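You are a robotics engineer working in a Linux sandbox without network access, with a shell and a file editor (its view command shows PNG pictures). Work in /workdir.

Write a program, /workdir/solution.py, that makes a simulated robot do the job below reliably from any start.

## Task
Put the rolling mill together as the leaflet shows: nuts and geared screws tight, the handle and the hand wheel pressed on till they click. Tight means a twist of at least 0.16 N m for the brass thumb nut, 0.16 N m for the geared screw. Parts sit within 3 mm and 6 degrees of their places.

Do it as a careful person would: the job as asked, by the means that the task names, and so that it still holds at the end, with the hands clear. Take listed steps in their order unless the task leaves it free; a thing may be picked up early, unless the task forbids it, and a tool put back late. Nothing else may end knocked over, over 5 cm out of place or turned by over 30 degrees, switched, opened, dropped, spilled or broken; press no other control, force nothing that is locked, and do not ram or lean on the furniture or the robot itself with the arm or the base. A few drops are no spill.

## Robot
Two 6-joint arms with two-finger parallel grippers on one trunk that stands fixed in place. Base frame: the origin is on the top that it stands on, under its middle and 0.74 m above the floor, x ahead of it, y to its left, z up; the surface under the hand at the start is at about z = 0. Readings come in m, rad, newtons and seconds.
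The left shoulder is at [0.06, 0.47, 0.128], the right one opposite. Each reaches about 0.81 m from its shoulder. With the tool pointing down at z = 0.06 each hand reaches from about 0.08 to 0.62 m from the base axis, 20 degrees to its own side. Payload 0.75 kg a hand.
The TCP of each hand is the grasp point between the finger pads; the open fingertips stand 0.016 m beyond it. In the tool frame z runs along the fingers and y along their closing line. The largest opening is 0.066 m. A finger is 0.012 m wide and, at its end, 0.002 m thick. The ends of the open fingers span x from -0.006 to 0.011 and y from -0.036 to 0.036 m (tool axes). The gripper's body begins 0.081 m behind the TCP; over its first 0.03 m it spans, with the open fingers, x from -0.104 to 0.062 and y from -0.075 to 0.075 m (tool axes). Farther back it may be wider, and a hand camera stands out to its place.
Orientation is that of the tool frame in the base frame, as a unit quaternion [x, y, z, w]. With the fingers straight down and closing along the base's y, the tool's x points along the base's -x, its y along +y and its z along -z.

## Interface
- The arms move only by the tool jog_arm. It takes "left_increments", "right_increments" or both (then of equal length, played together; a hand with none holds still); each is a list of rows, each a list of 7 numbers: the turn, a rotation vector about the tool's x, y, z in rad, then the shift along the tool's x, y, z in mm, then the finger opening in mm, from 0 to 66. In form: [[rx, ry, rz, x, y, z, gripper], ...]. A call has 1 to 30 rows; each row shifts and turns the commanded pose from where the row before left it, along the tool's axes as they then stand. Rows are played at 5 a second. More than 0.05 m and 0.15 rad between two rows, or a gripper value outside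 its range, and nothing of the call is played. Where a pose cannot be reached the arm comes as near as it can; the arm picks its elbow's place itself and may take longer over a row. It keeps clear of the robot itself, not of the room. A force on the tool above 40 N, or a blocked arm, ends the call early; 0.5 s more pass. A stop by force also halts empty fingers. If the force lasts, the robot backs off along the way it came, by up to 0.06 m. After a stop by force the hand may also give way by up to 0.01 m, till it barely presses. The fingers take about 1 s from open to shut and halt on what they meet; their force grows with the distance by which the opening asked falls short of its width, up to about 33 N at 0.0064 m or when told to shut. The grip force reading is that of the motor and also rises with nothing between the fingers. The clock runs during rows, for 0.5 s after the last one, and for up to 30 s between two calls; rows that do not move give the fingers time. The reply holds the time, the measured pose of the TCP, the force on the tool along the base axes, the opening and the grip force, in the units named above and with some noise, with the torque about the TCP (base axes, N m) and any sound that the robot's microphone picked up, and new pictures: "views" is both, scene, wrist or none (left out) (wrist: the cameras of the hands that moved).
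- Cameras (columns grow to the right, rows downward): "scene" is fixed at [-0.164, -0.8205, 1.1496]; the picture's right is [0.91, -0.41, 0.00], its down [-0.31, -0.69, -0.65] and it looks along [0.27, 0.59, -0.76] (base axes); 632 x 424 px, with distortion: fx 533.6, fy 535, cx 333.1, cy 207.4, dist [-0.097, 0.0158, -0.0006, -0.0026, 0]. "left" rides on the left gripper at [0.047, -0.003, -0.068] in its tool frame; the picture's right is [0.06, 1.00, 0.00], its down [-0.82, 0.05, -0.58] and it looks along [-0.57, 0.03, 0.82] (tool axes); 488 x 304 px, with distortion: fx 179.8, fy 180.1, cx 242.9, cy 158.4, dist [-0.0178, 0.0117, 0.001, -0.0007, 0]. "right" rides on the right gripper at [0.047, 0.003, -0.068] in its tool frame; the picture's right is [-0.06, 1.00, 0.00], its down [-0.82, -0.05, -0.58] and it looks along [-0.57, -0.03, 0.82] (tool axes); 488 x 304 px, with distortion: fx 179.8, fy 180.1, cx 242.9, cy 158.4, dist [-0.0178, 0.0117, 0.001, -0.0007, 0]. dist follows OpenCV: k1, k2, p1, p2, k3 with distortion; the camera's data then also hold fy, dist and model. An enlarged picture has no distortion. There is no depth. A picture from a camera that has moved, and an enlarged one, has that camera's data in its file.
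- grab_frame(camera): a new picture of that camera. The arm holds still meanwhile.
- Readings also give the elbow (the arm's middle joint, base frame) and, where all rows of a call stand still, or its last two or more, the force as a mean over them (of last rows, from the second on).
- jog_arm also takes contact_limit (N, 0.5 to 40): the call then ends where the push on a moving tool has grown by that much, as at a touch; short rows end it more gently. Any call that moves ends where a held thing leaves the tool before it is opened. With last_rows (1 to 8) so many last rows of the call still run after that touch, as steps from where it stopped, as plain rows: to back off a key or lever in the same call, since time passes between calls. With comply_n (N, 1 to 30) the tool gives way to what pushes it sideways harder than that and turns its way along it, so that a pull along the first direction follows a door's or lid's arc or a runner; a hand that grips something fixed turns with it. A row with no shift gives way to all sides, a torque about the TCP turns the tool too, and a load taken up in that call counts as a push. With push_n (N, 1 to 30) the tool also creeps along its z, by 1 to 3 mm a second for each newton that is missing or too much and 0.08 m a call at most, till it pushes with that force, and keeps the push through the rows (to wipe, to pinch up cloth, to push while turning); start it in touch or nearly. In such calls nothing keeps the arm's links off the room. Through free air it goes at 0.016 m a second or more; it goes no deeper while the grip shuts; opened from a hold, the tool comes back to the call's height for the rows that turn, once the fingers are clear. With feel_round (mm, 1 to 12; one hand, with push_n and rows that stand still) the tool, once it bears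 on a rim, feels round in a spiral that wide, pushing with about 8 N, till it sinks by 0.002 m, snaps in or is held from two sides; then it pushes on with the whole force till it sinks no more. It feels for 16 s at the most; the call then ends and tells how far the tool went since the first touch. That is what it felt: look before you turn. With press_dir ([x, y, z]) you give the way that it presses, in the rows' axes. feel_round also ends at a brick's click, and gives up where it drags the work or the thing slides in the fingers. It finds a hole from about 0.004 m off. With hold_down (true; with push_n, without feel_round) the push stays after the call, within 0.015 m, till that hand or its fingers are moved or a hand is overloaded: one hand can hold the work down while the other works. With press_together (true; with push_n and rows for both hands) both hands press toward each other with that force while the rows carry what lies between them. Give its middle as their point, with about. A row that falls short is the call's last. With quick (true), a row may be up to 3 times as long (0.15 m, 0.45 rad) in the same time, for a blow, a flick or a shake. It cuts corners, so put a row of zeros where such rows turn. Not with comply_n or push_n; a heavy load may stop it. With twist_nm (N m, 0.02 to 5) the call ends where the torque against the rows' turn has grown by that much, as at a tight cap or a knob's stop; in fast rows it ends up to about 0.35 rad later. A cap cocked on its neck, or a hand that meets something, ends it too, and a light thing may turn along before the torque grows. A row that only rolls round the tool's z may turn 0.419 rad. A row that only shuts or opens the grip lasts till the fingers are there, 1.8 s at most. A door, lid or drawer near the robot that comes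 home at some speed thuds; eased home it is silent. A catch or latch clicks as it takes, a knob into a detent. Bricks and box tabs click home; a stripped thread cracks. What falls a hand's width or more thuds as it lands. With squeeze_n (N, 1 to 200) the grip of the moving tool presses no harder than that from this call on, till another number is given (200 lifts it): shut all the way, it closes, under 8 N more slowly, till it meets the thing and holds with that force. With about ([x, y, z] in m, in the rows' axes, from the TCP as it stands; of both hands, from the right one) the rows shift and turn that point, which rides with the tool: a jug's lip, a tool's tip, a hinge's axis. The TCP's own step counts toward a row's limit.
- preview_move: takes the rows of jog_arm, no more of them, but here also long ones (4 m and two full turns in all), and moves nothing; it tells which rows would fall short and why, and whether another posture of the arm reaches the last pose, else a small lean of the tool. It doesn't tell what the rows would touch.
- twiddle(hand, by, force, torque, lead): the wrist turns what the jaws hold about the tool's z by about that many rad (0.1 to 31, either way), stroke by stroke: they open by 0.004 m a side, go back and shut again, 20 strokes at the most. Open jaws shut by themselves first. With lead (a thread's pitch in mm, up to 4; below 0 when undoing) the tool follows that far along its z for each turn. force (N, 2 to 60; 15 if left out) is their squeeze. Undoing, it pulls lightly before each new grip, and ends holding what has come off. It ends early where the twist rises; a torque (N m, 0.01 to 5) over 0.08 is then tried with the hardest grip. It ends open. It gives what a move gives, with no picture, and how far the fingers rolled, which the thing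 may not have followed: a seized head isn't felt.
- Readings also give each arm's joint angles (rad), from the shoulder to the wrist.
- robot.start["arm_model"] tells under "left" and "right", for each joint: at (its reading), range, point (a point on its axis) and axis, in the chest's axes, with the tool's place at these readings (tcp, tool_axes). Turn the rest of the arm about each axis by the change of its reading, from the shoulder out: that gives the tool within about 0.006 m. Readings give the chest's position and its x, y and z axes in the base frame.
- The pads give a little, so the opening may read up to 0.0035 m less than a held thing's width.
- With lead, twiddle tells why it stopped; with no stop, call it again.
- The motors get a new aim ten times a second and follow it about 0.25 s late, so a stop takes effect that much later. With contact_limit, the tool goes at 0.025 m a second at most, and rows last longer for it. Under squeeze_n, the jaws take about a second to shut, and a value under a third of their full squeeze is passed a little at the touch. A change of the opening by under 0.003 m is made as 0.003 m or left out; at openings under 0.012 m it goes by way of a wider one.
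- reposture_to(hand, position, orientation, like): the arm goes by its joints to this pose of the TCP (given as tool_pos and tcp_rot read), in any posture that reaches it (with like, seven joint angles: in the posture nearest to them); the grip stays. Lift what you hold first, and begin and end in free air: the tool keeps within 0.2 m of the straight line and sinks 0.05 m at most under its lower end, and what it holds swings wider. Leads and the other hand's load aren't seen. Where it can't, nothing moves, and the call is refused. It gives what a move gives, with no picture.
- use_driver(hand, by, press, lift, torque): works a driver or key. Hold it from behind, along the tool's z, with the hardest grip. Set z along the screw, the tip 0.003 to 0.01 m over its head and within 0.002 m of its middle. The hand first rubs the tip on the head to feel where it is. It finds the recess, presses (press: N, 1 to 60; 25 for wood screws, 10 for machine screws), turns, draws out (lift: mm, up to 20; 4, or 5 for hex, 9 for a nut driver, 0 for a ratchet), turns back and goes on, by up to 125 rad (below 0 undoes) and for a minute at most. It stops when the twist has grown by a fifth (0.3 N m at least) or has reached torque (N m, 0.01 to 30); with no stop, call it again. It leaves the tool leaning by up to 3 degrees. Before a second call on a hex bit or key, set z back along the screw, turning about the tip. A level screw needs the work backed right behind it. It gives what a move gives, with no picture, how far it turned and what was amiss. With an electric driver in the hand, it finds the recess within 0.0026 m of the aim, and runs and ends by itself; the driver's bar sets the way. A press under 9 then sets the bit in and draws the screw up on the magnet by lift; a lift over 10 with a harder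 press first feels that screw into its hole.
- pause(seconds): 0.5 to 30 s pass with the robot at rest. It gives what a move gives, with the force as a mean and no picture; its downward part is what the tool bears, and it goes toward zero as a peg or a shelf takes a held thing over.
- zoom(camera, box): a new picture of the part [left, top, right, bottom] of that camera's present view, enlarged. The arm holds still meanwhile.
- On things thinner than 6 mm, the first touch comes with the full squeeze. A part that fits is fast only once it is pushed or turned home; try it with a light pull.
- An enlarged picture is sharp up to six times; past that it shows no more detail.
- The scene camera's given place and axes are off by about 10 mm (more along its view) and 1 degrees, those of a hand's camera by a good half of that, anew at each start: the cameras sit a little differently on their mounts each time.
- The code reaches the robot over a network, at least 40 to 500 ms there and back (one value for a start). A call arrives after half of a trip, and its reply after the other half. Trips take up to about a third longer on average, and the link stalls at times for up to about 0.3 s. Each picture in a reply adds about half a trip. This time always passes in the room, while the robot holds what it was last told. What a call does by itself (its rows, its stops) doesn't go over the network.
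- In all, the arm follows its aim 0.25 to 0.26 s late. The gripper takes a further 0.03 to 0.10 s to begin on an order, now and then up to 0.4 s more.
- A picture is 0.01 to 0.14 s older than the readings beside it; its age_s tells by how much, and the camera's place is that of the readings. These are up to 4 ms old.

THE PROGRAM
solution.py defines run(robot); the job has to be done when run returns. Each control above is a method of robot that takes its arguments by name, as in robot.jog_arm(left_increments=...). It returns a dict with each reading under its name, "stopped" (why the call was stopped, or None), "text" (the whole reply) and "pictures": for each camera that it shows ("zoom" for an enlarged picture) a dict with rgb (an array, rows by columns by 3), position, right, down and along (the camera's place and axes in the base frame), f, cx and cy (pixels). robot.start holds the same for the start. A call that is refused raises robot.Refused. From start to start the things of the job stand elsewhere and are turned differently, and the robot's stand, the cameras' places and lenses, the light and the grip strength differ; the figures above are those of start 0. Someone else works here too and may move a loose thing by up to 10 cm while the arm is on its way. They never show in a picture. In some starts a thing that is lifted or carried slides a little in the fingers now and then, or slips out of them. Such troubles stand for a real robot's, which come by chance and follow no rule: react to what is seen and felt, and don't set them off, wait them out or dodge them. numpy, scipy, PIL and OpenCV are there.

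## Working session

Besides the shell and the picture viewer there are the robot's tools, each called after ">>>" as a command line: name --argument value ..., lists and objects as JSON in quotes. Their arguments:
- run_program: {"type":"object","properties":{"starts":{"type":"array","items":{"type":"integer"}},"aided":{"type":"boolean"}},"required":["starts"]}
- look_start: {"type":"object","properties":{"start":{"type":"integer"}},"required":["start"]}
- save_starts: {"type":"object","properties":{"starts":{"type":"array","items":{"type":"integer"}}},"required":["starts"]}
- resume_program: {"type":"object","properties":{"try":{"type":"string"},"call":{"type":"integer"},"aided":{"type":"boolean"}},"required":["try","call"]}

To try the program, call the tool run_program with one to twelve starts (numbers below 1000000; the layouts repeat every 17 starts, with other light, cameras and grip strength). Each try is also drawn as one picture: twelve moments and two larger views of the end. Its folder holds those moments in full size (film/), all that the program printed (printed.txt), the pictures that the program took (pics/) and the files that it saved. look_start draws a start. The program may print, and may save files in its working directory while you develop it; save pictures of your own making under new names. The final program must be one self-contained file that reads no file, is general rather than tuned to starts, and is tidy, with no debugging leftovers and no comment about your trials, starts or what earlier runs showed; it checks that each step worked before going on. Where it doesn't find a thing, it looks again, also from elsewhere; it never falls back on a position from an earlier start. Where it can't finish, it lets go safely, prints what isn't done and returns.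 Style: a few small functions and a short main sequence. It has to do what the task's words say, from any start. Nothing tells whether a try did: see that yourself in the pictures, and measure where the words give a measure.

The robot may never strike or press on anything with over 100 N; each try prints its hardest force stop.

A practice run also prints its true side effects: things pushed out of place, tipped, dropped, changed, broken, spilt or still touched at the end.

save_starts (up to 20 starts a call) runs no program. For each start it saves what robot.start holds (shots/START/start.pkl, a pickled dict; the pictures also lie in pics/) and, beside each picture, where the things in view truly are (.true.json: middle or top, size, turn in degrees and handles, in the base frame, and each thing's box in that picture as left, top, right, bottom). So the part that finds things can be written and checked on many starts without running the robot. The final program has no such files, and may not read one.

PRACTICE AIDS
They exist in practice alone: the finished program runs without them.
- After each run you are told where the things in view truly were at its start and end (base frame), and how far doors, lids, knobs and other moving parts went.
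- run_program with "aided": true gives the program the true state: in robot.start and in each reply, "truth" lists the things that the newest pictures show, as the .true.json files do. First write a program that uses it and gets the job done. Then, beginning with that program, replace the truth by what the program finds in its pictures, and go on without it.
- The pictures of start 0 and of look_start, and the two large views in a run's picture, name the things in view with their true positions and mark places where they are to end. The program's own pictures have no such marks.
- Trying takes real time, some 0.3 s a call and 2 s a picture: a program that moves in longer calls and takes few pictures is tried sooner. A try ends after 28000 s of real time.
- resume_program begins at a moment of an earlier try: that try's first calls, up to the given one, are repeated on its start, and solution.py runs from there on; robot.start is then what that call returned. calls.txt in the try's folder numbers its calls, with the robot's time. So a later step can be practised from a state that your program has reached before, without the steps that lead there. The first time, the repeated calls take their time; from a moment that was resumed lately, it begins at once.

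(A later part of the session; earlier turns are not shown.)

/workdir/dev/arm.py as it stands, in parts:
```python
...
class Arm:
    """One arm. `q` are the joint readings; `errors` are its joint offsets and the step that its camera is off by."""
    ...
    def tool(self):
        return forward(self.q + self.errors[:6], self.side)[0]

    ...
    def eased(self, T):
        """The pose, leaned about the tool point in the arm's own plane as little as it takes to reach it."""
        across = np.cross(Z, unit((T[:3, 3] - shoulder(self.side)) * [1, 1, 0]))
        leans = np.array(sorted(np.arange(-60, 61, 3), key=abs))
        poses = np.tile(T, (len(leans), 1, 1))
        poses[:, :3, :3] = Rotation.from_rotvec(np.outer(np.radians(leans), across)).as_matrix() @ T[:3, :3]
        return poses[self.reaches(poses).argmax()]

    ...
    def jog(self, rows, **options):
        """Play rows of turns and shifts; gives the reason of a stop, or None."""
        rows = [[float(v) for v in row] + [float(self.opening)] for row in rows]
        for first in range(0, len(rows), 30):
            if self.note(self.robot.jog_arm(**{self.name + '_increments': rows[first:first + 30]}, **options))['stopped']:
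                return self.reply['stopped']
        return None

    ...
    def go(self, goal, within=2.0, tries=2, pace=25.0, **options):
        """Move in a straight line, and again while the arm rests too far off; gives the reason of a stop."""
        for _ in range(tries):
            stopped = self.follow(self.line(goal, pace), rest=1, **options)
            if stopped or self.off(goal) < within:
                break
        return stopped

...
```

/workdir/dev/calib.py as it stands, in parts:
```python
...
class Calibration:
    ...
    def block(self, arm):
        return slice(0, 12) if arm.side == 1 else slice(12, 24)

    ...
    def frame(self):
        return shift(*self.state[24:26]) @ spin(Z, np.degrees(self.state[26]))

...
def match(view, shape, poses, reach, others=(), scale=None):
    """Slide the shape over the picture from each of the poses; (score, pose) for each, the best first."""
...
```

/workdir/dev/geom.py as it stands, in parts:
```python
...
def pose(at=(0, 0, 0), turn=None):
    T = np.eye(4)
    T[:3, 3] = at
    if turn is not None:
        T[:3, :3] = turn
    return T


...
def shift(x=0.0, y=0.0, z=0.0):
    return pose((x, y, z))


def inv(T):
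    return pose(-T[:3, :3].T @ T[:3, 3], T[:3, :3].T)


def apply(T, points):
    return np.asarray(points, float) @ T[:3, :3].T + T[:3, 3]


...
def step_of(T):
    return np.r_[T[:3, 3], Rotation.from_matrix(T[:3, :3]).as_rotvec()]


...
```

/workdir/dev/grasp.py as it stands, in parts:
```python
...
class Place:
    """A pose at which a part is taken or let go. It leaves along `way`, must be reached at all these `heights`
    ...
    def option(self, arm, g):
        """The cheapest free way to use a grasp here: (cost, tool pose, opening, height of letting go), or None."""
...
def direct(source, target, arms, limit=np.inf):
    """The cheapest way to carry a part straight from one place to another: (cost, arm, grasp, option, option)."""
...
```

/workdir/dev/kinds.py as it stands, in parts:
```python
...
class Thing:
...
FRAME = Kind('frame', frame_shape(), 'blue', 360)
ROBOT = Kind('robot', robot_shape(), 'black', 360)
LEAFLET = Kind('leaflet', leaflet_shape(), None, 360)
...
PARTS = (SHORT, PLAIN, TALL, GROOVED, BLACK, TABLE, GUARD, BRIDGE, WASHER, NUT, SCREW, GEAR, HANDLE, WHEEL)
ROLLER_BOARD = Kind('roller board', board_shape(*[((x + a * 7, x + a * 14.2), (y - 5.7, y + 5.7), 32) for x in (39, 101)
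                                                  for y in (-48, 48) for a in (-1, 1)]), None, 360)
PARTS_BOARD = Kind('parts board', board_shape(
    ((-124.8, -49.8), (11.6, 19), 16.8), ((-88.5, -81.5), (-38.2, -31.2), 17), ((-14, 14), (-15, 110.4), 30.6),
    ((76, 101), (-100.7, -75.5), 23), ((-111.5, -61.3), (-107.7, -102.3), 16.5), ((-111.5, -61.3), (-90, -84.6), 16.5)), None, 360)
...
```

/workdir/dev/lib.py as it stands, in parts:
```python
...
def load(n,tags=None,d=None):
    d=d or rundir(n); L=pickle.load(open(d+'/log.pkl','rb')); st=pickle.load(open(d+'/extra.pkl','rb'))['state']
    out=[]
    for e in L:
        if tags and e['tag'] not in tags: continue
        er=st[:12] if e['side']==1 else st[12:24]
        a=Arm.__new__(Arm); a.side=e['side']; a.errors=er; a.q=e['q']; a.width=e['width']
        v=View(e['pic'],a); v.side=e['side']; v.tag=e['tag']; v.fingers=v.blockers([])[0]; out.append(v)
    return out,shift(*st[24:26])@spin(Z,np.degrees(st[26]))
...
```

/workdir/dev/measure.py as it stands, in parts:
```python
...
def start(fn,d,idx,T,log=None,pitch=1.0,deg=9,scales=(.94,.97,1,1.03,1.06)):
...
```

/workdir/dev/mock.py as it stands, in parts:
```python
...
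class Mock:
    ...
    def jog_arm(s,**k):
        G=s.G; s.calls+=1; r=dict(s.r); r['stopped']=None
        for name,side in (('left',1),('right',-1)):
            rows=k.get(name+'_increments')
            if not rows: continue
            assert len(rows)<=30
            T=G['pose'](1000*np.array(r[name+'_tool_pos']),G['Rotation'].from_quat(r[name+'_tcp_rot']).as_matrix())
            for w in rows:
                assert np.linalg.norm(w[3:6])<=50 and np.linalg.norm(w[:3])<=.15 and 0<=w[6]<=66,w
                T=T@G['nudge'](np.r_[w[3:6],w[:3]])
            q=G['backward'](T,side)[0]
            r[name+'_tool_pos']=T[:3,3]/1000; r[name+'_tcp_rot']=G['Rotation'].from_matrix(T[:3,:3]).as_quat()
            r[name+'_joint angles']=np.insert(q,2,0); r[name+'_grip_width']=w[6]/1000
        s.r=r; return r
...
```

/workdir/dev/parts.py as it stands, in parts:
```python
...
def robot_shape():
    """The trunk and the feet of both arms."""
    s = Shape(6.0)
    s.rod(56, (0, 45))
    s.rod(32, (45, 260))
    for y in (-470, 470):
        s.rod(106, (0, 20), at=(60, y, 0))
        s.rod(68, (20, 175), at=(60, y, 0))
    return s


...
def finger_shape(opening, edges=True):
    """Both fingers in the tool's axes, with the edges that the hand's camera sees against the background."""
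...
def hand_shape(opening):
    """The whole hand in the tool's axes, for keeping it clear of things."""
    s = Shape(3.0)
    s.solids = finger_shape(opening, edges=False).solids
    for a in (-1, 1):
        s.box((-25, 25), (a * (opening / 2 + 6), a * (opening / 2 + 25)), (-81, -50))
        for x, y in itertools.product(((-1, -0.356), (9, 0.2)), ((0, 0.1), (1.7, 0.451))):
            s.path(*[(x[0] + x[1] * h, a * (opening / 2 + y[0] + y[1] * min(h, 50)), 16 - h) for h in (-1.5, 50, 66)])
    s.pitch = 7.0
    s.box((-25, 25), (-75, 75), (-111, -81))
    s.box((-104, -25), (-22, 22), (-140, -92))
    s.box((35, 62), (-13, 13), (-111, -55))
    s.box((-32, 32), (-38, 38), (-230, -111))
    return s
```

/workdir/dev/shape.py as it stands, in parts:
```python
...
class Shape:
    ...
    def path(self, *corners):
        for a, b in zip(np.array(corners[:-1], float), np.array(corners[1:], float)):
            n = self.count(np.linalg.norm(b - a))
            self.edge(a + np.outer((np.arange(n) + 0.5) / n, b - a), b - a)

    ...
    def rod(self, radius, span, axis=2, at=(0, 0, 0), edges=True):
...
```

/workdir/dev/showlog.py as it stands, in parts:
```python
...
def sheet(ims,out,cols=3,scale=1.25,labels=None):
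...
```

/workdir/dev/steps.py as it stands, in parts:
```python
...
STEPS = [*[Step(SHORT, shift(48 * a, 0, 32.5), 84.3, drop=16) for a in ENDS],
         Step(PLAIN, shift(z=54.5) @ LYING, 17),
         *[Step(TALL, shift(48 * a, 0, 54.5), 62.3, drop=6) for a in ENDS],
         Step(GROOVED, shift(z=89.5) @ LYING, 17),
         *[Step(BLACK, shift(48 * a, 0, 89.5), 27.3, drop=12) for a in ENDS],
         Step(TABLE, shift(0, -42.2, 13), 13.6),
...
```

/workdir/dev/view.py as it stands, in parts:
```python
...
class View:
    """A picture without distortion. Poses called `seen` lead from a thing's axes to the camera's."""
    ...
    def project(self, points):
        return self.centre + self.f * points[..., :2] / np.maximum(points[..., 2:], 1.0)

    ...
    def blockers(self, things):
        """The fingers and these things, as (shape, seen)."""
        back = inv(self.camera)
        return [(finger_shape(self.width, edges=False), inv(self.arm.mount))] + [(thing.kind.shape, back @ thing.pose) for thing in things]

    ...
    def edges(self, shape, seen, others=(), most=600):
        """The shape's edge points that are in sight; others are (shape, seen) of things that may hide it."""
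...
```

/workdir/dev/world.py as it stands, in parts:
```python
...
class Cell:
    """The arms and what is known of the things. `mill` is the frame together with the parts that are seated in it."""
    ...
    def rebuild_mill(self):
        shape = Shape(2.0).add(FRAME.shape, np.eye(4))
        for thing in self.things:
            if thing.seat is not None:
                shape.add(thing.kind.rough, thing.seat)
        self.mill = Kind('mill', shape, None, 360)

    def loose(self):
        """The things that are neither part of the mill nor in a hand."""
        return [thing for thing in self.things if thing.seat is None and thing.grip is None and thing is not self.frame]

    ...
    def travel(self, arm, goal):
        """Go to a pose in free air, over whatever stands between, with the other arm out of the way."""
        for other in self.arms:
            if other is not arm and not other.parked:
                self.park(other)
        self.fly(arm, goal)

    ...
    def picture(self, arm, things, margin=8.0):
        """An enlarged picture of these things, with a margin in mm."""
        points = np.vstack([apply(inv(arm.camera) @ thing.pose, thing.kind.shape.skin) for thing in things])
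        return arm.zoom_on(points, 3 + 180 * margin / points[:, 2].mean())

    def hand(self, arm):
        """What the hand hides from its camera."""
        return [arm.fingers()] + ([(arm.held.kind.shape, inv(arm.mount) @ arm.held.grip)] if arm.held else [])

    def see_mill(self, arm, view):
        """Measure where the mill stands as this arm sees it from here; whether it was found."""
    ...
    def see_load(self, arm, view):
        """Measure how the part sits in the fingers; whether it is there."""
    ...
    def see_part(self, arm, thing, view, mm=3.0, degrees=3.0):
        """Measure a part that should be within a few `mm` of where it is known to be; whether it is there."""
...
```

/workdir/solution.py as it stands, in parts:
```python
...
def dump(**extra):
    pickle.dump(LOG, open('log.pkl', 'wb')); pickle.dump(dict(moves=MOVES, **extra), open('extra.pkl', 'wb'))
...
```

View /workdir/pics/m.png

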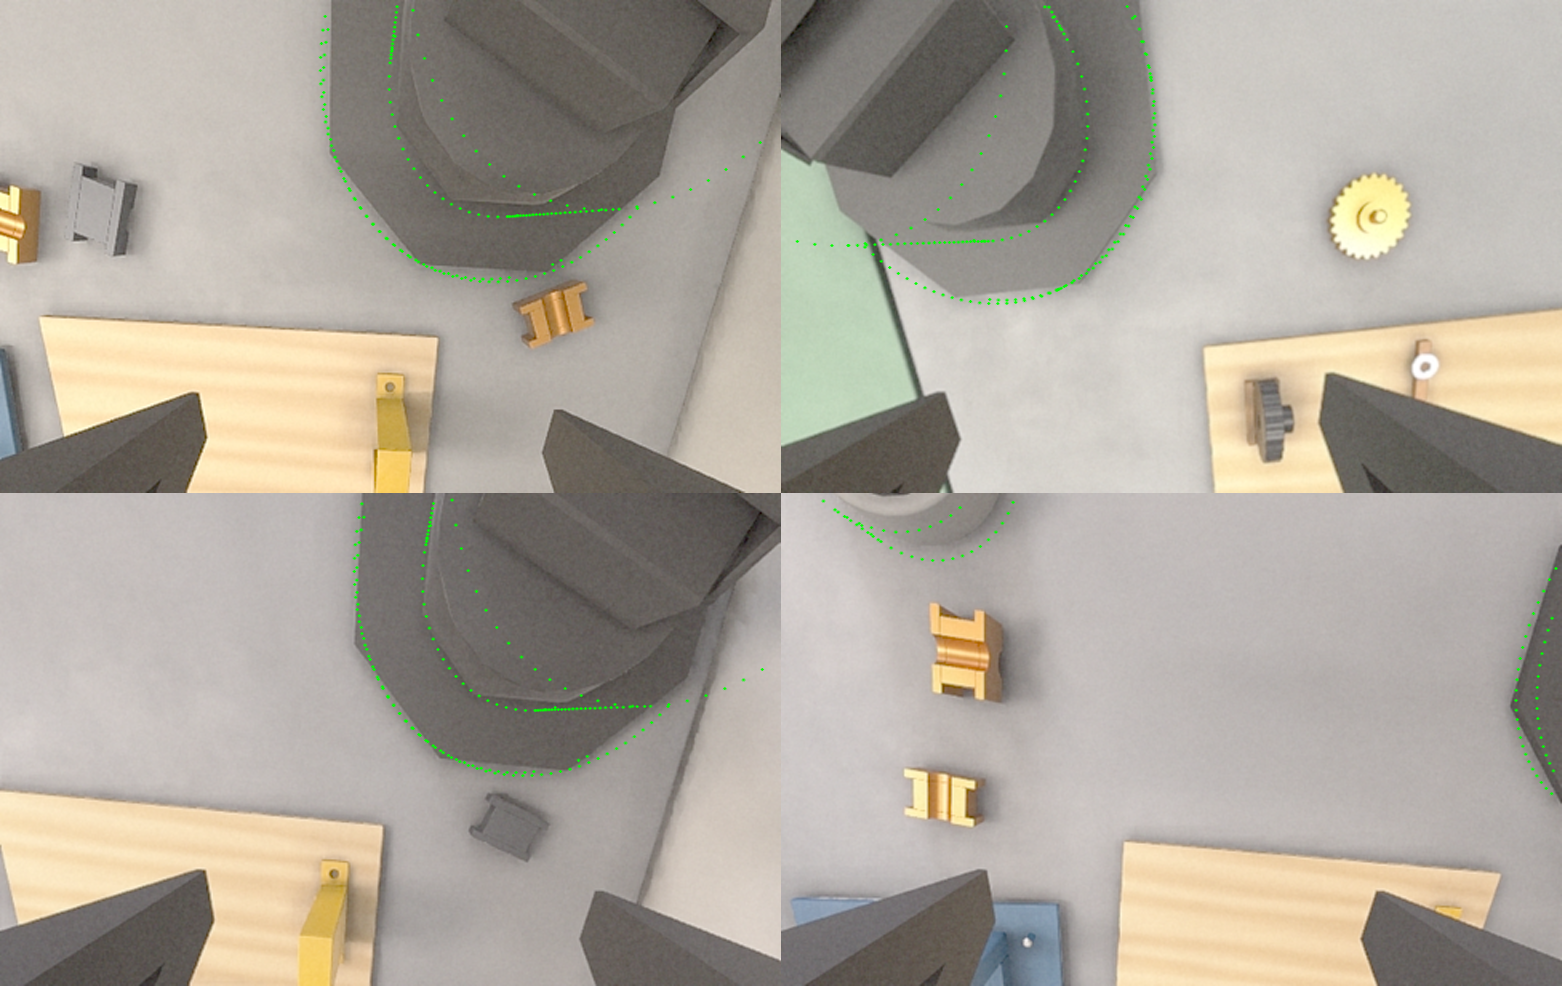

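```bash
cd /workdir/dev; python3 - <<'E'
s=open('parts.py').read()
s=s.replace('''        s.rod(106, (0, 20), at=(60, y, 0))
        s.rod(68, (20, 175), at=(60, y, 0))
''','''        s.rod(105, (0, 20), at=(60, y, 0))
        s.rod(63, (20, 80), at=(60, y, 0))
        s.rod(42, (80, 170), at=(60, y, 0))
''')
open('parts.py','w').write(s)
E
cat > plan.py <<'E'
# ---------------------------------------------------------------- taking and putting

def pick(cell, thing, arm, grasp, option):
    """Take the part with this grasp and lift it; whether it is in the hand."""
    hold, arm.opening = inv(thing.pose) @ option[1], option[2]
    cell.travel(arm, arm.eased(thing.pose @ hold @ shift(z=-65)))
    for standoff, mm in ((22, 4), (0, 2)):
        if not cell.see_part(arm, thing, cell.picture(arm, [thing], 10), mm):
            return False
        arm.go(thing.pose @ hold @ shift(z=-standoff), within=3 if standoff else 1.3, pace=25 if standoff else 10)
    thing.grip, arm.held = inv(arm.tool) @ thing.pose, thing
    thing.grip[1, 3] -= apply(thing.grip, apply(hold, [2.5, 0, 13]))[1]
    arm.grip(0.0, rest=2)
    say('  gripped', round(arm.width, 2), 'of', grasp.width, 'force', arm.reply[arm.name + '_finger_force'], 'off', step_of(hold @ thing.grip).round(2))
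    arm.go(shift(z=40) @ arm.tool, tries=1, pace=15)
    before = thing.grip
    seen = cell.see_load(arm, cell.picture(arm, [thing]))
    say('  in hand', seen, round(thing.share, 2), round(arm.width, 2), dif(before, thing.grip))
    return seen


def line_up(cell, arm, step, seat, height):
    """Hold the part this far from its seat, as the camera sees both."""
    thing = arm.held
    aim = lambda h: cell.frame.pose @ pose(step.way * h) @ seat @ inv(thing.grip)
    clear = 45 if step.way is X else max(height + 15, 160 - apply(seat, thing.kind.shape.skin)[:, 2].min())
    cell.travel(arm, arm.eased(aim(clear)))
    for h in (height + 12, height):
        arm.go(aim(h), within=3 if h > height else 1, pace=15)
        f0, g0 = cell.frame.pose, thing.grip
        ok = cell.see_mill(arm, cell.picture(arm, [cell.frame], 0)), cell.see_load(arm, cell.picture(arm, [thing]))
        say('  line up', ok, 'mill', dif(f0, cell.frame.pose), 'load', round(thing.share, 2), dif(g0, thing.grip))
    return aim


E
cat > harness.py <<'E'
import pickle, time, os, re, glob
np.set_printoptions(precision=2, suppress=True, linewidth=200)
OUT = open('out.txt', 'w', buffering=1)
CALLS, SIM, VIEWS = [0], [0.0], [0]
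def say(*a): print(f'[{CALLS[0]} {SIM[0]:.0f}s v{VIEWS[0]}]', *a, file=OUT)
def dif(A, B):
    s = step_of(inv(A) @ B); return np.r_[s[:3], np.degrees(s[3:])].round(1)
START = int((re.findall(r'start(\d+)', os.getcwd()) or [os.environ.get('START', 0)])[0])
class Proxy:
    def __init__(s, robot): s.robot, s.start, s.Refused = robot, robot.start, robot.Refused
    def __getattr__(s, name):
        def call(**k):
            r = getattr(s.robot, name)(**k); CALLS[0] += 1
            SIM[0] = r.get('time', SIM[0])
            if r.get('stopped') or name not in ('jog_arm', 'zoom') or 'push_n' in k or 'sound' in r:
                say('   >', name, r.get('stopped'), '|', ' '.join(l for l in r['text'].split('\n') if not re.match(r'(time|left_|right_|chest)', l))[:420])
            return r
        return call
os.makedirs('views', exist_ok=True)
LAST = []
def flush_view():
    for v, n in LAST:
        im = (255 * (v.rgb / 255) ** 0.7).astype(np.uint8); im = cv2.resize(im, None, fx=1.5, fy=1.5, interpolation=cv2.INTER_CUBIC)
        for k, (name, shape, seen, share, others) in enumerate(v.drawn):
            P, _ = v.edges(shape, seen, others, 500)
            for u in v.project(apply(seen, P)): cv2.circle(im, tuple(int(round(((a + .5) * 1.5 - .5) * 16)) for a in u), 13, (0, 255, 0), -1, cv2.LINE_AA, 4)
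            cv2.putText(im, f'{n} {name} {share:.2f}', (4, 16 + 16 * k), 0, .5, (255, 0, 255), 1, cv2.LINE_AA)
        if not v.drawn: cv2.putText(im, f'{n}', (4, 16), 0, .5, (255, 0, 255), 1, cv2.LINE_AA)
        cv2.imwrite(f'views/{n:03d}.jpg', im[..., ::-1])
        pickle.dump(dict(png=cv2.imencode('.png', v.rgb)[1], f=v.f, cx=v.centre[0], cy=v.centre[1], q=v.q, errors=v.errors, side=v.arm.side, width=v.width,
                         drawn=[(d[0], d[2], d[3]) for d in v.drawn], world=v.world), open(f'views/{n:03d}.pkl', 'wb'))
    LAST.clear()
CELL = []
def world_of(cell): return [(t.kind.name, t.pose, t.seat, t.grip) for t in cell.things]
_zoom = Arm.zoom
def _logzoom(self, box):
    flush_view(); v = _zoom(self, box); VIEWS[0] += 1
    v.drawn, v.errors, v.world = [], self.errors.copy(), world_of(CELL[0]) if CELL else None
    LAST.append((v, VIEWS[0])); return v
Arm.zoom = _logzoom
_track = track
def track(view, kind, seen, covariance, others, reach):
    r = _track(view, kind, seen, covariance, others, reach)
    view.drawn.append((kind.name, kind.look, r[0], r[2], others)); return r
_recognise = recognise
def recognise(view, kinds, middle, hiding, *a, **k):
    t = _recognise(view, kinds, middle, hiding, *a, **k)
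    if t: view.drawn.append(('? ' + t.kind.name, t.kind.look, inv(view.camera) @ t.pose, t.share, view.blockers(hiding)))
    return t
KK = {k.name: k for k in PARTS + (FRAME, LEAFLET, ROLLER_BOARD, PARTS_BOARD, ROBOT)}
def checkpoint(cell, name):
    pickle.dump(dict(calls=CALLS[0], state=cell.calibration.state, cov=cell.calibration.covariance, world=world_of(cell),
                     arms=[(a.slack, a.opening, a.parked, a.held and cell.things.index(a.held)) for a in cell.arms],
                     steps=[s.thing and cell.things.index(s.thing) for s in STEPS]), open(f'cp_{name}.pkl', 'wb'))
    say('checkpoint', name)
def restore(robot, path=None):
    cell = Cell(Proxy(robot)); CELL.append(cell); cal = cell.calibration
    if path:
        c = pickle.load(open(path, 'rb')); CALLS[0] = c['calls']; cell.things = []
        for name, T, seat, grip in c['world']:
            cell.things.append(Thing(KK[name], T)); cell.things[-1].seat, cell.things[-1].grip = seat, grip
        for a, (slack, opening, parked, held) in zip(cell.arms, c['arms']): a.slack, a.opening, a.parked, a.held = slack, opening, parked, held and cell.things[held]
        for s, i in zip(STEPS, c['steps']): s.thing = i and cell.things[i]
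    else:
        c = pickle.load(open(sorted(glob.glob(f'/workdir/runs/01[01]_start{START}'))[-1] + '/extra.pkl', 'rb'))
        cell.things += [Thing(KK[a], b) for a, b, _ in pickle.load(open(f'/workdir/dev/world{START}.pkl', 'rb'))]
    cal.state, cal.covariance = c['state'], c['cov']
    for a in cell.arms: a.errors = cal.state[cal.block(a)]
    cell.frame = [t for t in cell.things if t.kind is FRAME][0]; cell.boards = [t for t in cell.things if t.kind in (ROLLER_BOARD, PARTS_BOARD)]
    cell.rebuild_mill()
    return cell


E
cat > x1.py <<'E'
def run(robot):
    cell = restore(robot)
    try:
        for step in STEPS[:2]:
            F = cell.frame.pose
            plans = [(direct(Place(cell, t, t.pose), Place(cell, t, F @ step.seat, F[:3, :3] @ step.way, (0, step.entry + 8), step.drop), cell.arms), t) for t in cell.loose() if t.kind is step.kind]
            plans = [p for p in plans if p[0]]
            if not plans: say('no plan'); continue
            (cost, arm, grasp, take, put), thing = min(plans, key=lambda p: p[0][0])
            say('plan', thing.kind.name, thing.middle, arm.name, round(cost, 1), round(grasp.slant), 'drop', put[3])
            seat = inv(F) @ put[1] @ inv(grasp.tool)
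            if not pick(cell, thing, arm, grasp, take): say('pick failed'); return
            aim = line_up(cell, arm, step, seat, step.entry + 4)
            rel = lambda: dif(cell.frame.pose @ seat, arm.tool @ thing.grip)
            for k in range(4):
                arm.go(aim(step.entry + 2), tries=1, pace=5); say('  fine', rel(), arm.force)
                if np.hypot(*rel()[:2]) < 0.4: break
            checkpoint(cell, 'hover%d' % STEPS.index(step))
            arm.go(aim(step.entry - 6), tries=1, pace=3); say('  down', rel(), arm.force)
            if rel()[2] > step.entry - 3:
                arm.jog([np.zeros(6)] * 2, push_n=8, feel_round=3, press_dir=[float(v) for v in arm.tool[2, :3] * -1]); say('  felt', rel(), arm.force)
            cell.picture(arm, [thing], 20)
            arm.go(aim(put[3] + 1), tries=1, pace=10); say('  home', rel(), arm.force)
            arm.grip(put[2], rest=2); arm.held = thing.grip = None
            thing.pose = cell.frame.pose @ seat
            arm.go(aim2 := shift(z=step.entry + 10) @ arm.tool, tries=1, pace=20)
            v = cell.picture(arm, [cell.frame], 0); cell.see_mill(arm, v)
            thing.pose = cell.frame.pose @ seat
            ok = cell.see_part(arm, thing, cell.picture(arm, [thing], 15), 2)
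            say('  check', ok, round(thing.share, 2), dif(cell.frame.pose @ seat, thing.pose))
            thing.seat, step.thing = seat, thing; cell.rebuild_mill()
    finally:
        flush_view()
E
python3 - <<'E'
s=open('world.py').read()
s=s.replace("points = np.vstack([apply(inv(arm.camera) @ thing.pose, thing.kind.shape.skin) for thing in things])",
"points = np.vstack([apply(inv(arm.mount) @ thing.grip if thing is arm.held else inv(arm.camera) @ thing.pose, thing.kind.shape.skin)\n                            for thing in things])")
open('world.py','w').write(s)
E
cat > mk.sh <<'E'
#!/bin/bash
# mk.sh experiment.py -> solution.py with the harness
cd /workdir/dev; cat head.py geom.py kinem.py shape.py view.py parts.py kinds.py arm.py calib.py survey.py sight.py grasp.py world.py steps.py plan.py harness.py "$@" > ../solution.py
E
chmod +x mk.sh; ./mk.sh x1.py
cat > dry.py <<'E'
import sys,os
os.makedirs('/tmp/dry',exist_ok=True); os.chdir('/tmp/dry'); os.environ['START']=sys.argv[1]
sys.path.insert(0,'/workdir/dev'); from mock import Mock
G={}; exec(compile(open('/workdir/solution.py').read(),'solution.py','exec'),G)
_t=G['_track']; G['_track']=lambda v,k,seen,*a:(lambda r:(seen,r[1],0.8))(_t(v,k,seen,*a))
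G['run'](Mock(G,int(sys.argv[1]))); print(open('out.txt').read())
E
sed -i "s/r\['stopped'\]=None/r['stopped']=None; r['text']=''/" mock.py
OMP_NUM_THREADS=1 python3 dry.py 0; tail -6 /tmp/t3.out
```

```text
[0 0s v0] plan short bearing [147.99 169.31  10.9 ] left 1.3 8 drop 0
[7 0s v2]   gripped 0.0 of 29.2 force 0.1 off [ 0.   -0.16 -0.02 -0.   -0.    0.  ]
[9 0s v3]   in hand True 0.8 0.0 [ 0.  0.  0. -0. -0. -0.]
[15 0s v5]   line up (True, True) mill [-0.  0.  0. -0.  0.  0.] load 0.8 [ 0.  0.  0. -0. -0. -0.]
[19 0s v7]   line up (True, True) mill [ 0.  0.  0.  0. -0. -0.] load 0.8 [ 0.  0.  0. -0. -0. -0.]
[20 0s v7]   fine [-1.1 -2.5 74.6 -1.1  0.9 -0.3] [-0.3 -0.3  0.6]
[21 0s v7]   fine [ 1.   2.2 98.   1.1 -0.9  0.3] [-0.3 -0.3  0.6]
[22 0s v7]   fine [-1.1 -2.5 74.6 -1.1  0.9 -0.3] [-0.3 -0.3  0.6]
[23 0s v7]   fine [ 1.   2.2 98.   1.1 -0.9  0.3] [-0.3 -0.3  0.6]
[23 0s v7] checkpoint hover0
[24 0s v7]   down [-1.3 -2.6 66.6 -1.1  0.9 -0.3] [-0.3 -0.3  0.6]
[26 0s v8]   home [-0.5 -0.1  1.   0.   0.   0. ] [-0.3 -0.3  0.6]
[30 0s v10]   check True 0.8 [ 0.  0.  0.  0. -0. -0.]
[30 0s v10] plan short bearing [184.4  520.16  11.09] left 2.2 8 drop 0
[37 0s v12]   gripped 0.0 of 29.2 force 0.1 off [-0.02 -1.02 -0.01 -0.    0.   -0.  ]
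[39 0s v13]   in hand True 0.8 0.0 [-0. -0.  0. -0.  0.  0.]
[43 0s v15]   line up (True, True) mill [ 0. -0.  0. -0. -0. -0.] load 0.8 [-0. -0.  0. -0.  0.  0.]
[47 0s v17]   line up (True, True) mill [-0. -0. -0. -0.  0.  0.] load 0.8 [-0. -0.  0.  0. -0.  0.]
[48 0s v17]   fine [ 0.3 -1.4 85.5 -0.3 -0.  -0.4] [-0.3 -0.3  0.6]
[49 0s v17]   fine [-0.1  3.7 90.2  0.5 -0.3  0.6] [-0.3 -0.3  0.6]
[50 0s v17]   fine [ 0.  -3.7 82.5 -0.5  0.2 -0.6] [-0.3 -0.3  0.6]
[51 0s v17]   fine [-0.5  4.2 90.2  0.4 -0.2  0.7] [-0.3 -0.3  0.6]
[51 0s v17] checkpoint hover1
[52 0s v17]   down [ 0.4 -4.3 74.4 -0.5  0.2 -0.7] [-0.3 -0.3  0.6]
[54 0s v18]   home [-2.2  3.5  1.2  0.3  0.1  0.6] [-0.3 -0.3  0.6]
[58 0s v20]   check True 0.8 [-0.  0.  0. -0.  0.  0.]

5 27 s lacking [] ['MISS feed table [ 228. -381.]'] weak [('feed table', 0.46)]
6 27 s lacking [] ['tall bearing t13 as short bearing t12', 'MISS pressure block [ 35. 139.]', 'short bearing t0 as tall bearing t0'] weak [('plain roller', 0.48), ('tall bearing', 0.48), ('pressure block', 0.47)]
7 52 s lacking [] [] weak []
8 40 s lacking ['pressure block'] ['MISS pressure block [129. 173.]', 'brass gear t12 as brass gear t0'] weak [('brass gear', 0.44)]
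9 68 s lacking [] [] weak []
10 33 s lacking [] ['MISS pressure block [341. 518.]'] weak []
```

>>> run_program --starts '[0,4,7]'

```text
start 0: the program ran to its end; ended at 10 s after 3 calls; force stops 0; side effects: none; picture: runs/012_start0/film.png
truly, at the start (base frame, m): mill frame middle [0.279, 0.048, 0.073], turned -95.0 degrees; short bronze bearing middle [0.15, 0.169, 0.011], turned 75.0 degrees; tall bronze bearing middle [0.424, -0.039, 0.018], turned -80.0 degrees; black pressure block middle [0.142, 0.228, 0.009], turned -108.0 degrees; short bronze bearing middle [0.188, 0.521, 0.011], turned 25.0 degrees; tall bronze bearing middle [0.406, 0.106, 0.018], turned 41.0 degrees; black pressure block middle [0.522, 0.302, 0.009], turned 99.0 degrees; plain roller middle [0.383, 0.304, 0.032], turned -180.0 degrees; grooved roller middle [0.445, 0.317, 0.032], turned -180.0 degrees; gear guard middle [0.276, 0.413, 0.058], turned -90.0 degrees; feed table middle [0.374, -0.431, 0.033], turned -95.0 degrees; red bridge middle [0.432, -0.157, 0.03], turned -90.0 degrees; mill washer middle [0.281, -0.197, 0.018], turned -90.0 degrees; mill washer middle [0.239, -0.197, 0.018], turned -90.0 degrees; brass gear middle [0.142, -0.237, 0.015], turned 160.0 degrees; brass thumb nut middle [0.276, -0.239, 0.016], turned -83.0 degrees
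truly, at the end (base frame, m): mill frame middle [0.279, 0.048, 0.073], turned -95.0 degrees; short bronze bearing middle [0.15, 0.169, 0.011], turned 75.0 degrees; tall bronze bearing middle [0.424, -0.039, 0.018], turned -80.0 degrees; black pressure block middle [0.142, 0.228, 0.009], turned -108.0 degrees; short bronze bearing middle [0.188, 0.521, 0.011], turned 25.0 degrees; tall bronze bearing middle [0.406, 0.106, 0.018], turned 41.0 degrees; black pressure block middle [0.522, 0.302, 0.009], turned 99.0 degrees; plain roller middle [0.383, 0.304, 0.032], turned -180.0 degrees; grooved roller middle [0.445, 0.317, 0.032], turned -180.0 degrees; gear guard middle [0.276, 0.413, 0.058], turned -90.0 degrees; feed table middle [0.374, -0.431, 0.033], turned -95.0 degrees; red bridge middle [0.432, -0.157, 0.03], turned -90.0 degrees; mill washer middle [0.281, -0.197, 0.018], turned -90.0 degrees; mill washer middle [0.239, -0.197, 0.018], turned -90.0 degrees; brass gear middle [0.142, -0.237, 0.015], turned 160.0 degrees; brass thumb nut middle [0.276, -0.239, 0.016], turned -83.0 degrees

start 4: the program ran to its end; ended at 11 s after 3 calls; force stops 0; side effects: none; picture: runs/012_start4/film.png
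truly, at the start (base frame, m): mill frame middle [0.318, -0.011, 0.073], turned -87.0 degrees; short bronze bearing middle [0.189, 0.006, 0.011], turned 175.0 degrees; tall bronze bearing middle [0.523, 0.285, 0.018], turned -22.0 degrees; black pressure block middle [0.461, 0.074, 0.009], turned -126.0 degrees; short bronze bearing middle [0.438, -0.02, 0.011], turned -103.0 degrees; tall bronze bearing middle [0.106, 0.028, 0.018], turned 87.0 degrees; black pressure block middle [0.202, 0.48, 0.009], turned 161.0 degrees; plain roller middle [0.383, 0.254, 0.032], turned -180.0 degrees; grooved roller middle [0.445, 0.267, 0.032], turned -180.0 degrees; gear guard middle [0.276, 0.363, 0.058], turned -90.0 degrees; feed table middle [0.577, -0.306, 0.033], turned 28.0 degrees; red bridge middle [0.429, -0.225, 0.03], turned -90.0 degrees; brass gear middle [0.119, -0.233, 0.015], turned 7.0 degrees; brass thumb nut middle [0.426, -0.099, 0.007], turned 145.0 degrees; geared screw middle [0.246, -0.458, 0.026], turned 105.0 degrees; brass thumb nut middle [0.406, -0.499, 0.007], turned -135.0 degrees
truly, at the end (base frame, m): mill frame middle [0.318, -0.011, 0.073], turned -87.0 degrees; short bronze bearing middle [0.189, 0.006, 0.011], turned 175.0 degrees; tall bronze bearing middle [0.523, 0.285, 0.018], turned -22.0 degrees; black pressure block middle [0.461, 0.074, 0.009], turned -126.0 degrees; short bronze bearing middle [0.438, -0.02, 0.011], turned -103.0 degrees; tall bronze bearing middle [0.106, 0.028, 0.018], turned 87.0 degrees; black pressure block middle [0.202, 0.48, 0.009], turned 161.0 degrees; plain roller middle [0.383, 0.254, 0.032], turned -180.0 degrees; grooved roller middle [0.445, 0.267, 0.032], turned -180.0 degrees; gear guard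 middle [0.276, 0.363, 0.058], turned -90.0 degrees; feed table middle [0.577, -0.306, 0.033], turned 28.0 degrees; red bridge middle [0.429, -0.225, 0.03], turned -90.0 degrees; mill washer middle [0.278, -0.265, 0.018], turned -90.0 degrees; mill washer middle [0.236, -0.265, 0.018], turned -90.0 degrees; brass gear middle [0.119, -0.233, 0.015], turned 7.0 degrees; brass thumb nut middle [0.426, -0.099, 0.007], turned 145.0 degrees

start 7: the program ran to its end; ended at 12 s after 3 calls; force stops 0; side effects: none; picture: runs/012_start7/film.png
truly, at the start (base frame, m): mill frame middle [0.304, 0.04, 0.073], turned -90.0 degrees; short bronze bearing middle [0.519, 0.322, 0.011], turned 150.0 degrees; tall bronze bearing middle [0.168, -0.023, 0.018], turned 37.0 degrees; black pressure block middle [0.221, 0.317, 0.018], turned -5.0 degrees; short bronze bearing middle [0.109, 0.132, 0.011], turned -130.0 degrees; tall bronze bearing middle [0.452, 0.104, 0.018], turned 3.0 degrees; black pressure block middle [0.283, 0.532, 0.009], turned -10.0 degrees; plain roller middle [0.381, 0.29, 0.032], turned 180.0 degrees; grooved roller middle [0.443, 0.303, 0.032], turned 180.0 degrees; gear guard middle [0.274, 0.4, 0.058], turned -90.0 degrees; feed table middle [0.412, -0.44, 0.033], turned -172.0 degrees; red bridge middle [0.429, -0.175, 0.03], turned -90.0 degrees; mill washer middle [0.278, -0.215, 0.018], turned -90.0 degrees; mill washer middle [0.236, -0.215, 0.018], turned -90.0 degrees; brass gear middle [0.253, -0.403, 0.015], turned 86.0 degrees; brass thumb nut middle [0.093, -0.225, 0.007], turned -140.0 degrees
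truly, at the end (base frame, m): mill frame middle [0.304, 0.04, 0.073], turned -90.0 degrees; short bronze bearing middle [0.519, 0.322, 0.011], turned 150.0 degrees; tall bronze bearing middle [0.168, -0.023, 0.018], turned 37.0 degrees; black pressure block middle [0.221, 0.317, 0.018], turned -5.0 degrees; short bronze bearing middle [0.109, 0.132, 0.011], turned -130.0 degrees; tall bronze bearing middle [0.452, 0.104, 0.018], turned 3.0 degrees; black pressure block middle [0.283, 0.532, 0.009], turned -10.0 degrees; plain roller middle [0.381, 0.29, 0.032], turned 180.0 degrees; grooved roller middle [0.443, 0.303, 0.032], turned 180.0 degrees; gear guard middle [0.274, 0.4, 0.058], turned -90.0 degrees; feed table middle [0.412, -0.44, 0.033], turned -172.0 degrees; red bridge middle [0.429, -0.175, 0.03], turned -90.0 degrees; mill washer middle [0.278, -0.215, 0.018], turned -90.0 degrees; mill washer middle [0.236, -0.215, 0.018], turned -90.0 degrees; brass gear middle [0.253, -0.403, 0.015], turned 86.0 degrees; brass thumb nut middle [0.093, -0.225, 0.007], turned -140.0 degrees
```

```bash
cd /workdir; cat > dev/sv.py <<'E'
"""sv.py RUNDIR cols scale n n n-m ... -> pics/m.png"""
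import sys,cv2,glob
sys.path.insert(0,'/workdir/dev'); from showlog import sheet
ims=[];d=None
for a in sys.argv[3:]:
    if '_' in a: d=glob.glob(f'/workdir/runs/*{a.replace("_","_start")}')[0]; continue
    r=[int(x) for x in a.split('-')]
    ims+=[im[...,::-1] for n in range(r[0],r[-1]+1) if (im:=cv2.imread(f'{d}/views/{n:03d}.jpg')) is not None]
sheet(ims,'/workdir/pics/m.png',int(sys.argv[1]),float(sys.argv[2]))
E
tail -n 20 runs/012_start*/out.txt; python3 dev/sv.py 3 0.7 012_0 1 012_4 1 012_7 1
```

```text
==> runs/012_start0/out.txt <==
[0 0s v0] plan short bearing [147.99 169.31  10.9 ] left 1.3 8 drop 0
[3 10s v1] pick failed

==> runs/012_start4/out.txt <==
[0 0s v0] plan short bearing [187.01   4.04  10.81] left 1.1 8 drop 0
[3 10s v1] pick failed

==> runs/012_start7/out.txt <==
[0 0s v0] plan short bearing [107.06 130.53  10.88] left 1.3 8 drop 0
[3 12s v1] pick failed
```

View /workdir/pics/m.png

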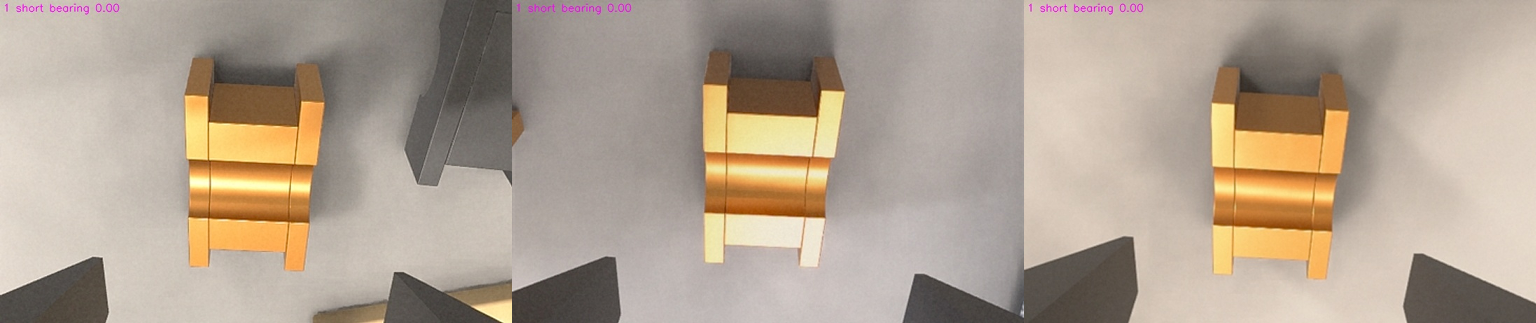

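```bash
cd /workdir/dev; cat >> lib.py <<'E'
KK={k.name:k for k in PARTS+(FRAME,LEAFLET,ROLLER_BOARD,PARTS_BOARD,ROBOT)}
def loadview(run,n):
    d=glob.glob(f'/workdir/runs/*{run.replace("_","_start")}')[0]; e=pickle.load(open(f'{d}/views/{n:03d}.pkl','rb'))
    a=Arm.__new__(Arm); a.side=e['side']; a.errors=e['errors']; a.q=e['q']; a.width=e['width']; a.held=None
    v=View(dict(rgb=cv2.imdecode(e['png'],1),f=e['f'],cx=e['cx'],cy=e['cy']),a); v.drawn=e['drawn']; v.things=[]
    for name,T,seat,grip in e['world'] or []:
        v.things.append(Thing(KK[name],T)); v.things[-1].seat,v.things[-1].grip=seat,grip
    return v
E
cat > /tmp/d.py <<'E'
import sys; sys.path.insert(0,'/workdir/dev')
from lib import *
v=loadview('012_0',1); print(v.width); seen=v.drawn[0][1]
for t in v.things: print(t.kind.name,len(v.edges(SHORT.look,seen,[(t.kind.shape,inv(v.camera)@t.pose)])[0]),end='; ')
print(len(v.edges(SHORT.look,seen,v.blockers([]))[0]))
E
python3 /tmp/d.py
```

```text
45.0
robot 285; frame 285; roller board 285; parts board 285; leaflet 285; hand wheel 285; grooved roller 285; washer 285; washer 285; plain roller 285; geared screw 285; bridge 285; gear guard 285; tall bearing 285; short bearing 285; tall bearing 285; short bearing 285; brass gear 285; handle 285; pressure block 285; pressure block 285; geared screw 285; feed table 285; thumb nut 285; thumb nut 285; 285
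```

```bash
cd /workdir/dev; python3 - <<'E'
s=open('parts.py').read()
s=s.replace("s.solids = finger_shape(opening, edges=False).solids","s.solids = list(finger_shape(opening, edges=False).solids)")
open('parts.py','w').write(s)
E
./mk.sh x1.py
```

```text
(no output)
```

>>> run_program --starts '[0,7]'

```text
start 0: the program ran to its end; ended at 77 s after 37 calls; force stops 0; side effects: none; picture: runs/013_start0/film.png
truly, at the start (base frame, m): mill frame middle [0.279, 0.048, 0.073], turned -95.0 degrees; short bronze bearing middle [0.15, 0.169, 0.011], turned 75.0 degrees; tall bronze bearing middle [0.424, -0.039, 0.018], turned -80.0 degrees; black pressure block middle [0.142, 0.228, 0.009], turned -108.0 degrees; short bronze bearing middle [0.188, 0.521, 0.011], turned 25.0 degrees; tall bronze bearing middle [0.406, 0.106, 0.018], turned 41.0 degrees; black pressure block middle [0.522, 0.302, 0.009], turned 99.0 degrees; plain roller middle [0.383, 0.304, 0.032], turned -180.0 degrees; grooved roller middle [0.445, 0.317, 0.032], turned -180.0 degrees; gear guard middle [0.276, 0.413, 0.058], turned -90.0 degrees; feed table middle [0.374, -0.431, 0.033], turned -95.0 degrees; red bridge middle [0.432, -0.157, 0.03], turned -90.0 degrees; mill washer middle [0.281, -0.197, 0.018], turned -90.0 degrees; mill washer middle [0.239, -0.197, 0.018], turned -90.0 degrees; brass gear middle [0.142, -0.237, 0.015], turned 160.0 degrees; brass thumb nut middle [0.276, -0.239, 0.016], turned -83.0 degrees
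truly, at the end (base frame, m): mill frame middle [0.279, 0.048, 0.073], turned -95.0 degrees; short bronze bearing middle [0.284, 0.096, 0.045], turned -95.0 degrees; tall bronze bearing middle [0.424, -0.039, 0.018], turned -80.0 degrees; black pressure block middle [0.142, 0.228, 0.009], turned -108.0 degrees; short bronze bearing middle [0.188, 0.521, 0.011], turned 25.0 degrees; tall bronze bearing middle [0.406, 0.106, 0.018], turned 41.0 degrees; black pressure block middle [0.522, 0.302, 0.009], turned 99.0 degrees; plain roller middle [0.383, 0.304, 0.032], turned -180.0 degrees; grooved roller middle [0.445, 0.317, 0.032], turned -180.0 degrees; gear guard middle [0.276, 0.413, 0.058], turned -90.0 degrees; feed table middle [0.374, -0.431, 0.033], turned -95.0 degrees; red bridge middle [0.432, -0.157, 0.03], turned -90.0 degrees; mill washer middle [0.281, -0.197, 0.018], turned -90.0 degrees; mill washer middle [0.239, -0.197, 0.018], turned -90.0 degrees; brass gear middle [0.142, -0.237, 0.015], turned 160.0 degrees; brass thumb nut middle [0.276, -0.239, 0.016], turned -83.0 degrees

start 7: the program ran to its end; ended at 79 s after 51 calls; force stops 0; side effects: none; picture: runs/013_start7/film.png
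truly, at the start (base frame, m): mill frame middle [0.304, 0.04, 0.073], turned -90.0 degrees; short bronze bearing middle [0.519, 0.322, 0.011], turned 150.0 degrees; tall bronze bearing middle [0.168, -0.023, 0.018], turned 37.0 degrees; black pressure block middle [0.221, 0.317, 0.018], turned -5.0 degrees; short bronze bearing middle [0.109, 0.132, 0.011], turned -130.0 degrees; tall bronze bearing middle [0.452, 0.104, 0.018], turned 3.0 degrees; black pressure block middle [0.283, 0.532, 0.009], turned -10.0 degrees; plain roller middle [0.381, 0.29, 0.032], turned 180.0 degrees; grooved roller middle [0.443, 0.303, 0.032], turned 180.0 degrees; gear guard middle [0.274, 0.4, 0.058], turned -90.0 degrees; feed table middle [0.412, -0.44, 0.033], turned -172.0 degrees; red bridge middle [0.429, -0.175, 0.03], turned -90.0 degrees; mill washer middle [0.278, -0.215, 0.018], turned -90.0 degrees; mill washer middle [0.236, -0.215, 0.018], turned -90.0 degrees; brass gear middle [0.253, -0.403, 0.015], turned 86.0 degrees; brass thumb nut middle [0.093, -0.225, 0.007], turned -140.0 degrees
truly, at the end (base frame, m): mill frame middle [0.304, 0.04, 0.073], turned -90.0 degrees; short bronze bearing middle [0.304, -0.008, 0.045], turned 90.0 degrees; tall bronze bearing middle [0.168, -0.023, 0.018], turned 37.0 degrees; black pressure block middle [0.221, 0.317, 0.018], turned -5.0 degrees; short bronze bearing middle [0.304, 0.088, 0.045], turned -90.0 degrees; tall bronze bearing middle [0.452, 0.104, 0.018], turned 3.0 degrees; black pressure block middle [0.283, 0.532, 0.009], turned -10.0 degrees; plain roller middle [0.381, 0.29, 0.032], turned 180.0 degrees; grooved roller middle [0.443, 0.303, 0.032], turned 180.0 degrees; gear guard middle [0.274,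 0.4, 0.058], turned -90.0 degrees; feed table middle [0.412, -0.44, 0.033], turned -172.0 degrees; red bridge middle [0.429, -0.175, 0.03], turned -90.0 degrees; mill washer middle [0.278, -0.215, 0.018], turned -90.0 degrees; mill washer middle [0.236, -0.215, 0.018], turned -90.0 degrees; brass gear middle [0.253, -0.403, 0.015], turned 86.0 degrees; brass thumb nut middle [0.093, -0.225, 0.007], turned -140.0 degrees
```

```bash
cd /workdir; tail -n 50 runs/013_start*/out.txt
```

```text
==> runs/013_start0/out.txt <==
[0 0s v0] plan short bearing [147.99 169.31  10.9 ] left 1.3 8 drop 0
[7 17s v2]   gripped 28.8 of 29.2 force 33.0 off [ 0.01 -0.09  0.31  0.   -0.   -0.  ]
[9 19s v3]   in hand True 0.92 28.8 [ 0.1 -1.   1.   0.1  0.   0.4]
[14 32s v5]   line up (True, True) mill [ 0.2 -0.3  0.3 -0.  -0.1 -0.2] load 0.98 [-0.   0.1 -0.   0.5  0.1 -0. ]
[17 35s v7]   line up (True, True) mill [-0.2  0.4  0.1  0.  -0.  -0. ] load 0.97 [ 0.   0.  -0.   0.  -0.1  0. ]
[18 38s v7]   fine [-0.2  0.1 86.3 -0.3  0.1 -0. ] [ 0.8  0.1 -0.6]
[18 38s v7] checkpoint hover0
[19 40s v7]   down [-0.2 -0.8 77.7  0.2  0.3 -0. ] [ 0.6 -0.5 -0.9]
[21 44s v8]   home [ 0.3 -0.2  5.3  0.1 -0.5  0.2] [-2.4  3.7 13.5]
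[25 49s v10]   check True 0.92 [ 0.4 -0.   0.1 -0.2  0.2  0. ]
[25 49s v10] plan short bearing [184.4  520.16  11.09] left 2.2 8 drop 0
[35 74s v12]   gripped 0.0 of 29.2 force 26.0 off [  0.01  11.86 -68.06   0.01  -0.     0.01]
[37 76s v13]   in hand False 0.35 0.0 [0. 0. 0. 0. 0. 0.]
[37 76s v13] pick failed

==> runs/013_start7/out.txt <==
[0 0s v0] plan short bearing [107.06 130.53  10.88] left 1.3 8 drop 0
[7 16s v2]   gripped 29.0 of 29.2 force 28.3 off [ 0.03 -0.15 -0.86  0.   -0.    0.  ]
[9 18s v3]   in hand True 0.92 29.0 [ 0.1  0.3  0.4 -0.3 -0.  -0.2]
[13 25s v5]   line up (True, True) mill [ 0.4 -1.6  0.4 -0.1  0.1  0. ] load 0.9 [-0.  -0.1 -0.1 -0.4 -0.1 -0. ]
[16 27s v7]   line up (True, True) mill [ 0.  -0.1  0.1  0.   0.  -0. ] load 0.91 [ 0. -0. -0.  0. -0.  0.]
[17 29s v7]   fine [ 0.1 -0.1 87.3  0.  -0.2 -0.1] [ 0.1 -0.6  0.8]
[17 29s v7] checkpoint hover0
[18 31s v7]   down [ 0.4 -0.5 77.6 -0.2 -0.1 -0.2] [0.7 0.  0.2]
[20 35s v8]   home [-1.3 -1.4 15.8 -0.3  0.7  0.1] [-2.5  2.6 25.4]
[24 38s v10]   check True 0.9 [ 0.   0.1  1.8  1.1 -0.1 -0.7]
[24 38s v10] plan short bearing [517.08 321.67  11.02] left 0.8 8 drop 0
[30 50s v12]   gripped 29.0 of 29.2 force 28.4 off [-0.08 -1.   -0.96 -0.    0.01  0.01]
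[32 52s v13]   in hand True 0.93 29.0 [ 0.1  0.8  0.3  0.9 -0.1 -0.2]
[36 60s v15]   line up (True, True) mill [ 0.3  0.6  0.4 -0.1 -0.1 -0.1] load 0.95 [ 0.   0.   0.1 -0.1  0.  -0. ]
[40 63s v17]   line up (True, True) mill [0.  0.2 0.1 0.  0.  0.1] load 0.93 [ 0.  -0.2 -0.1 -0.9 -0.  -0. ]
[41 65s v17]   fine [-0.5 -0.2 93.9 -0.3  0.6 -0.3] [-1.8  4.1 -3.3]
[42 66s v17]   fine [-0.8 -0.  86.1 -0.1  0.4  0.1] [-0.2  0.9 -0.7]
[43 68s v17]   fine [ 0.9 -1.  86.4 -0.1 -0.2  0.1] [-1.9  6.3 -2.6]
[44 69s v17]   fine [-0.   0.6 84.6  0.1 -0.1 -0.3] [ 2.1 -2.9  0.2]
[44 69s v17] checkpoint hover1
[45 71s v17]   down [ 0.4 -0.8 80.2 -0.  -0.1  0.1] [ 1.5 -2.3 -1.6]
[47 74s v18]   home [-0.9 -0.4  3.4 -0.2  0.4  0.1] [-0.6  0.9  6.7]
[51 78s v20]   check True 0.92 [-0.1 -0.2  0.4 -0.4 -0.3  0.1]
```

```bash
cd /workdir; python3 dev/sv.py 4 0.55 013_0 3-13 013_7 10; sed -n 24,40p runs/013_start0/calls.txt
```

```text
24 49.4 s zoom
25 50.1 s zoom
26 58.3 s jog_arm
27 65.1 s jog_arm
28 66.2 s jog_arm
29 66.6 s zoom
30 67.9 s jog_arm
31 68.9 s jog_arm
32 69.3 s zoom
33 70.8 s jog_arm
34 72.1 s jog_arm
35 73.8 s jog_arm
36 75.9 s jog_arm
37 76.3 s zoom
```

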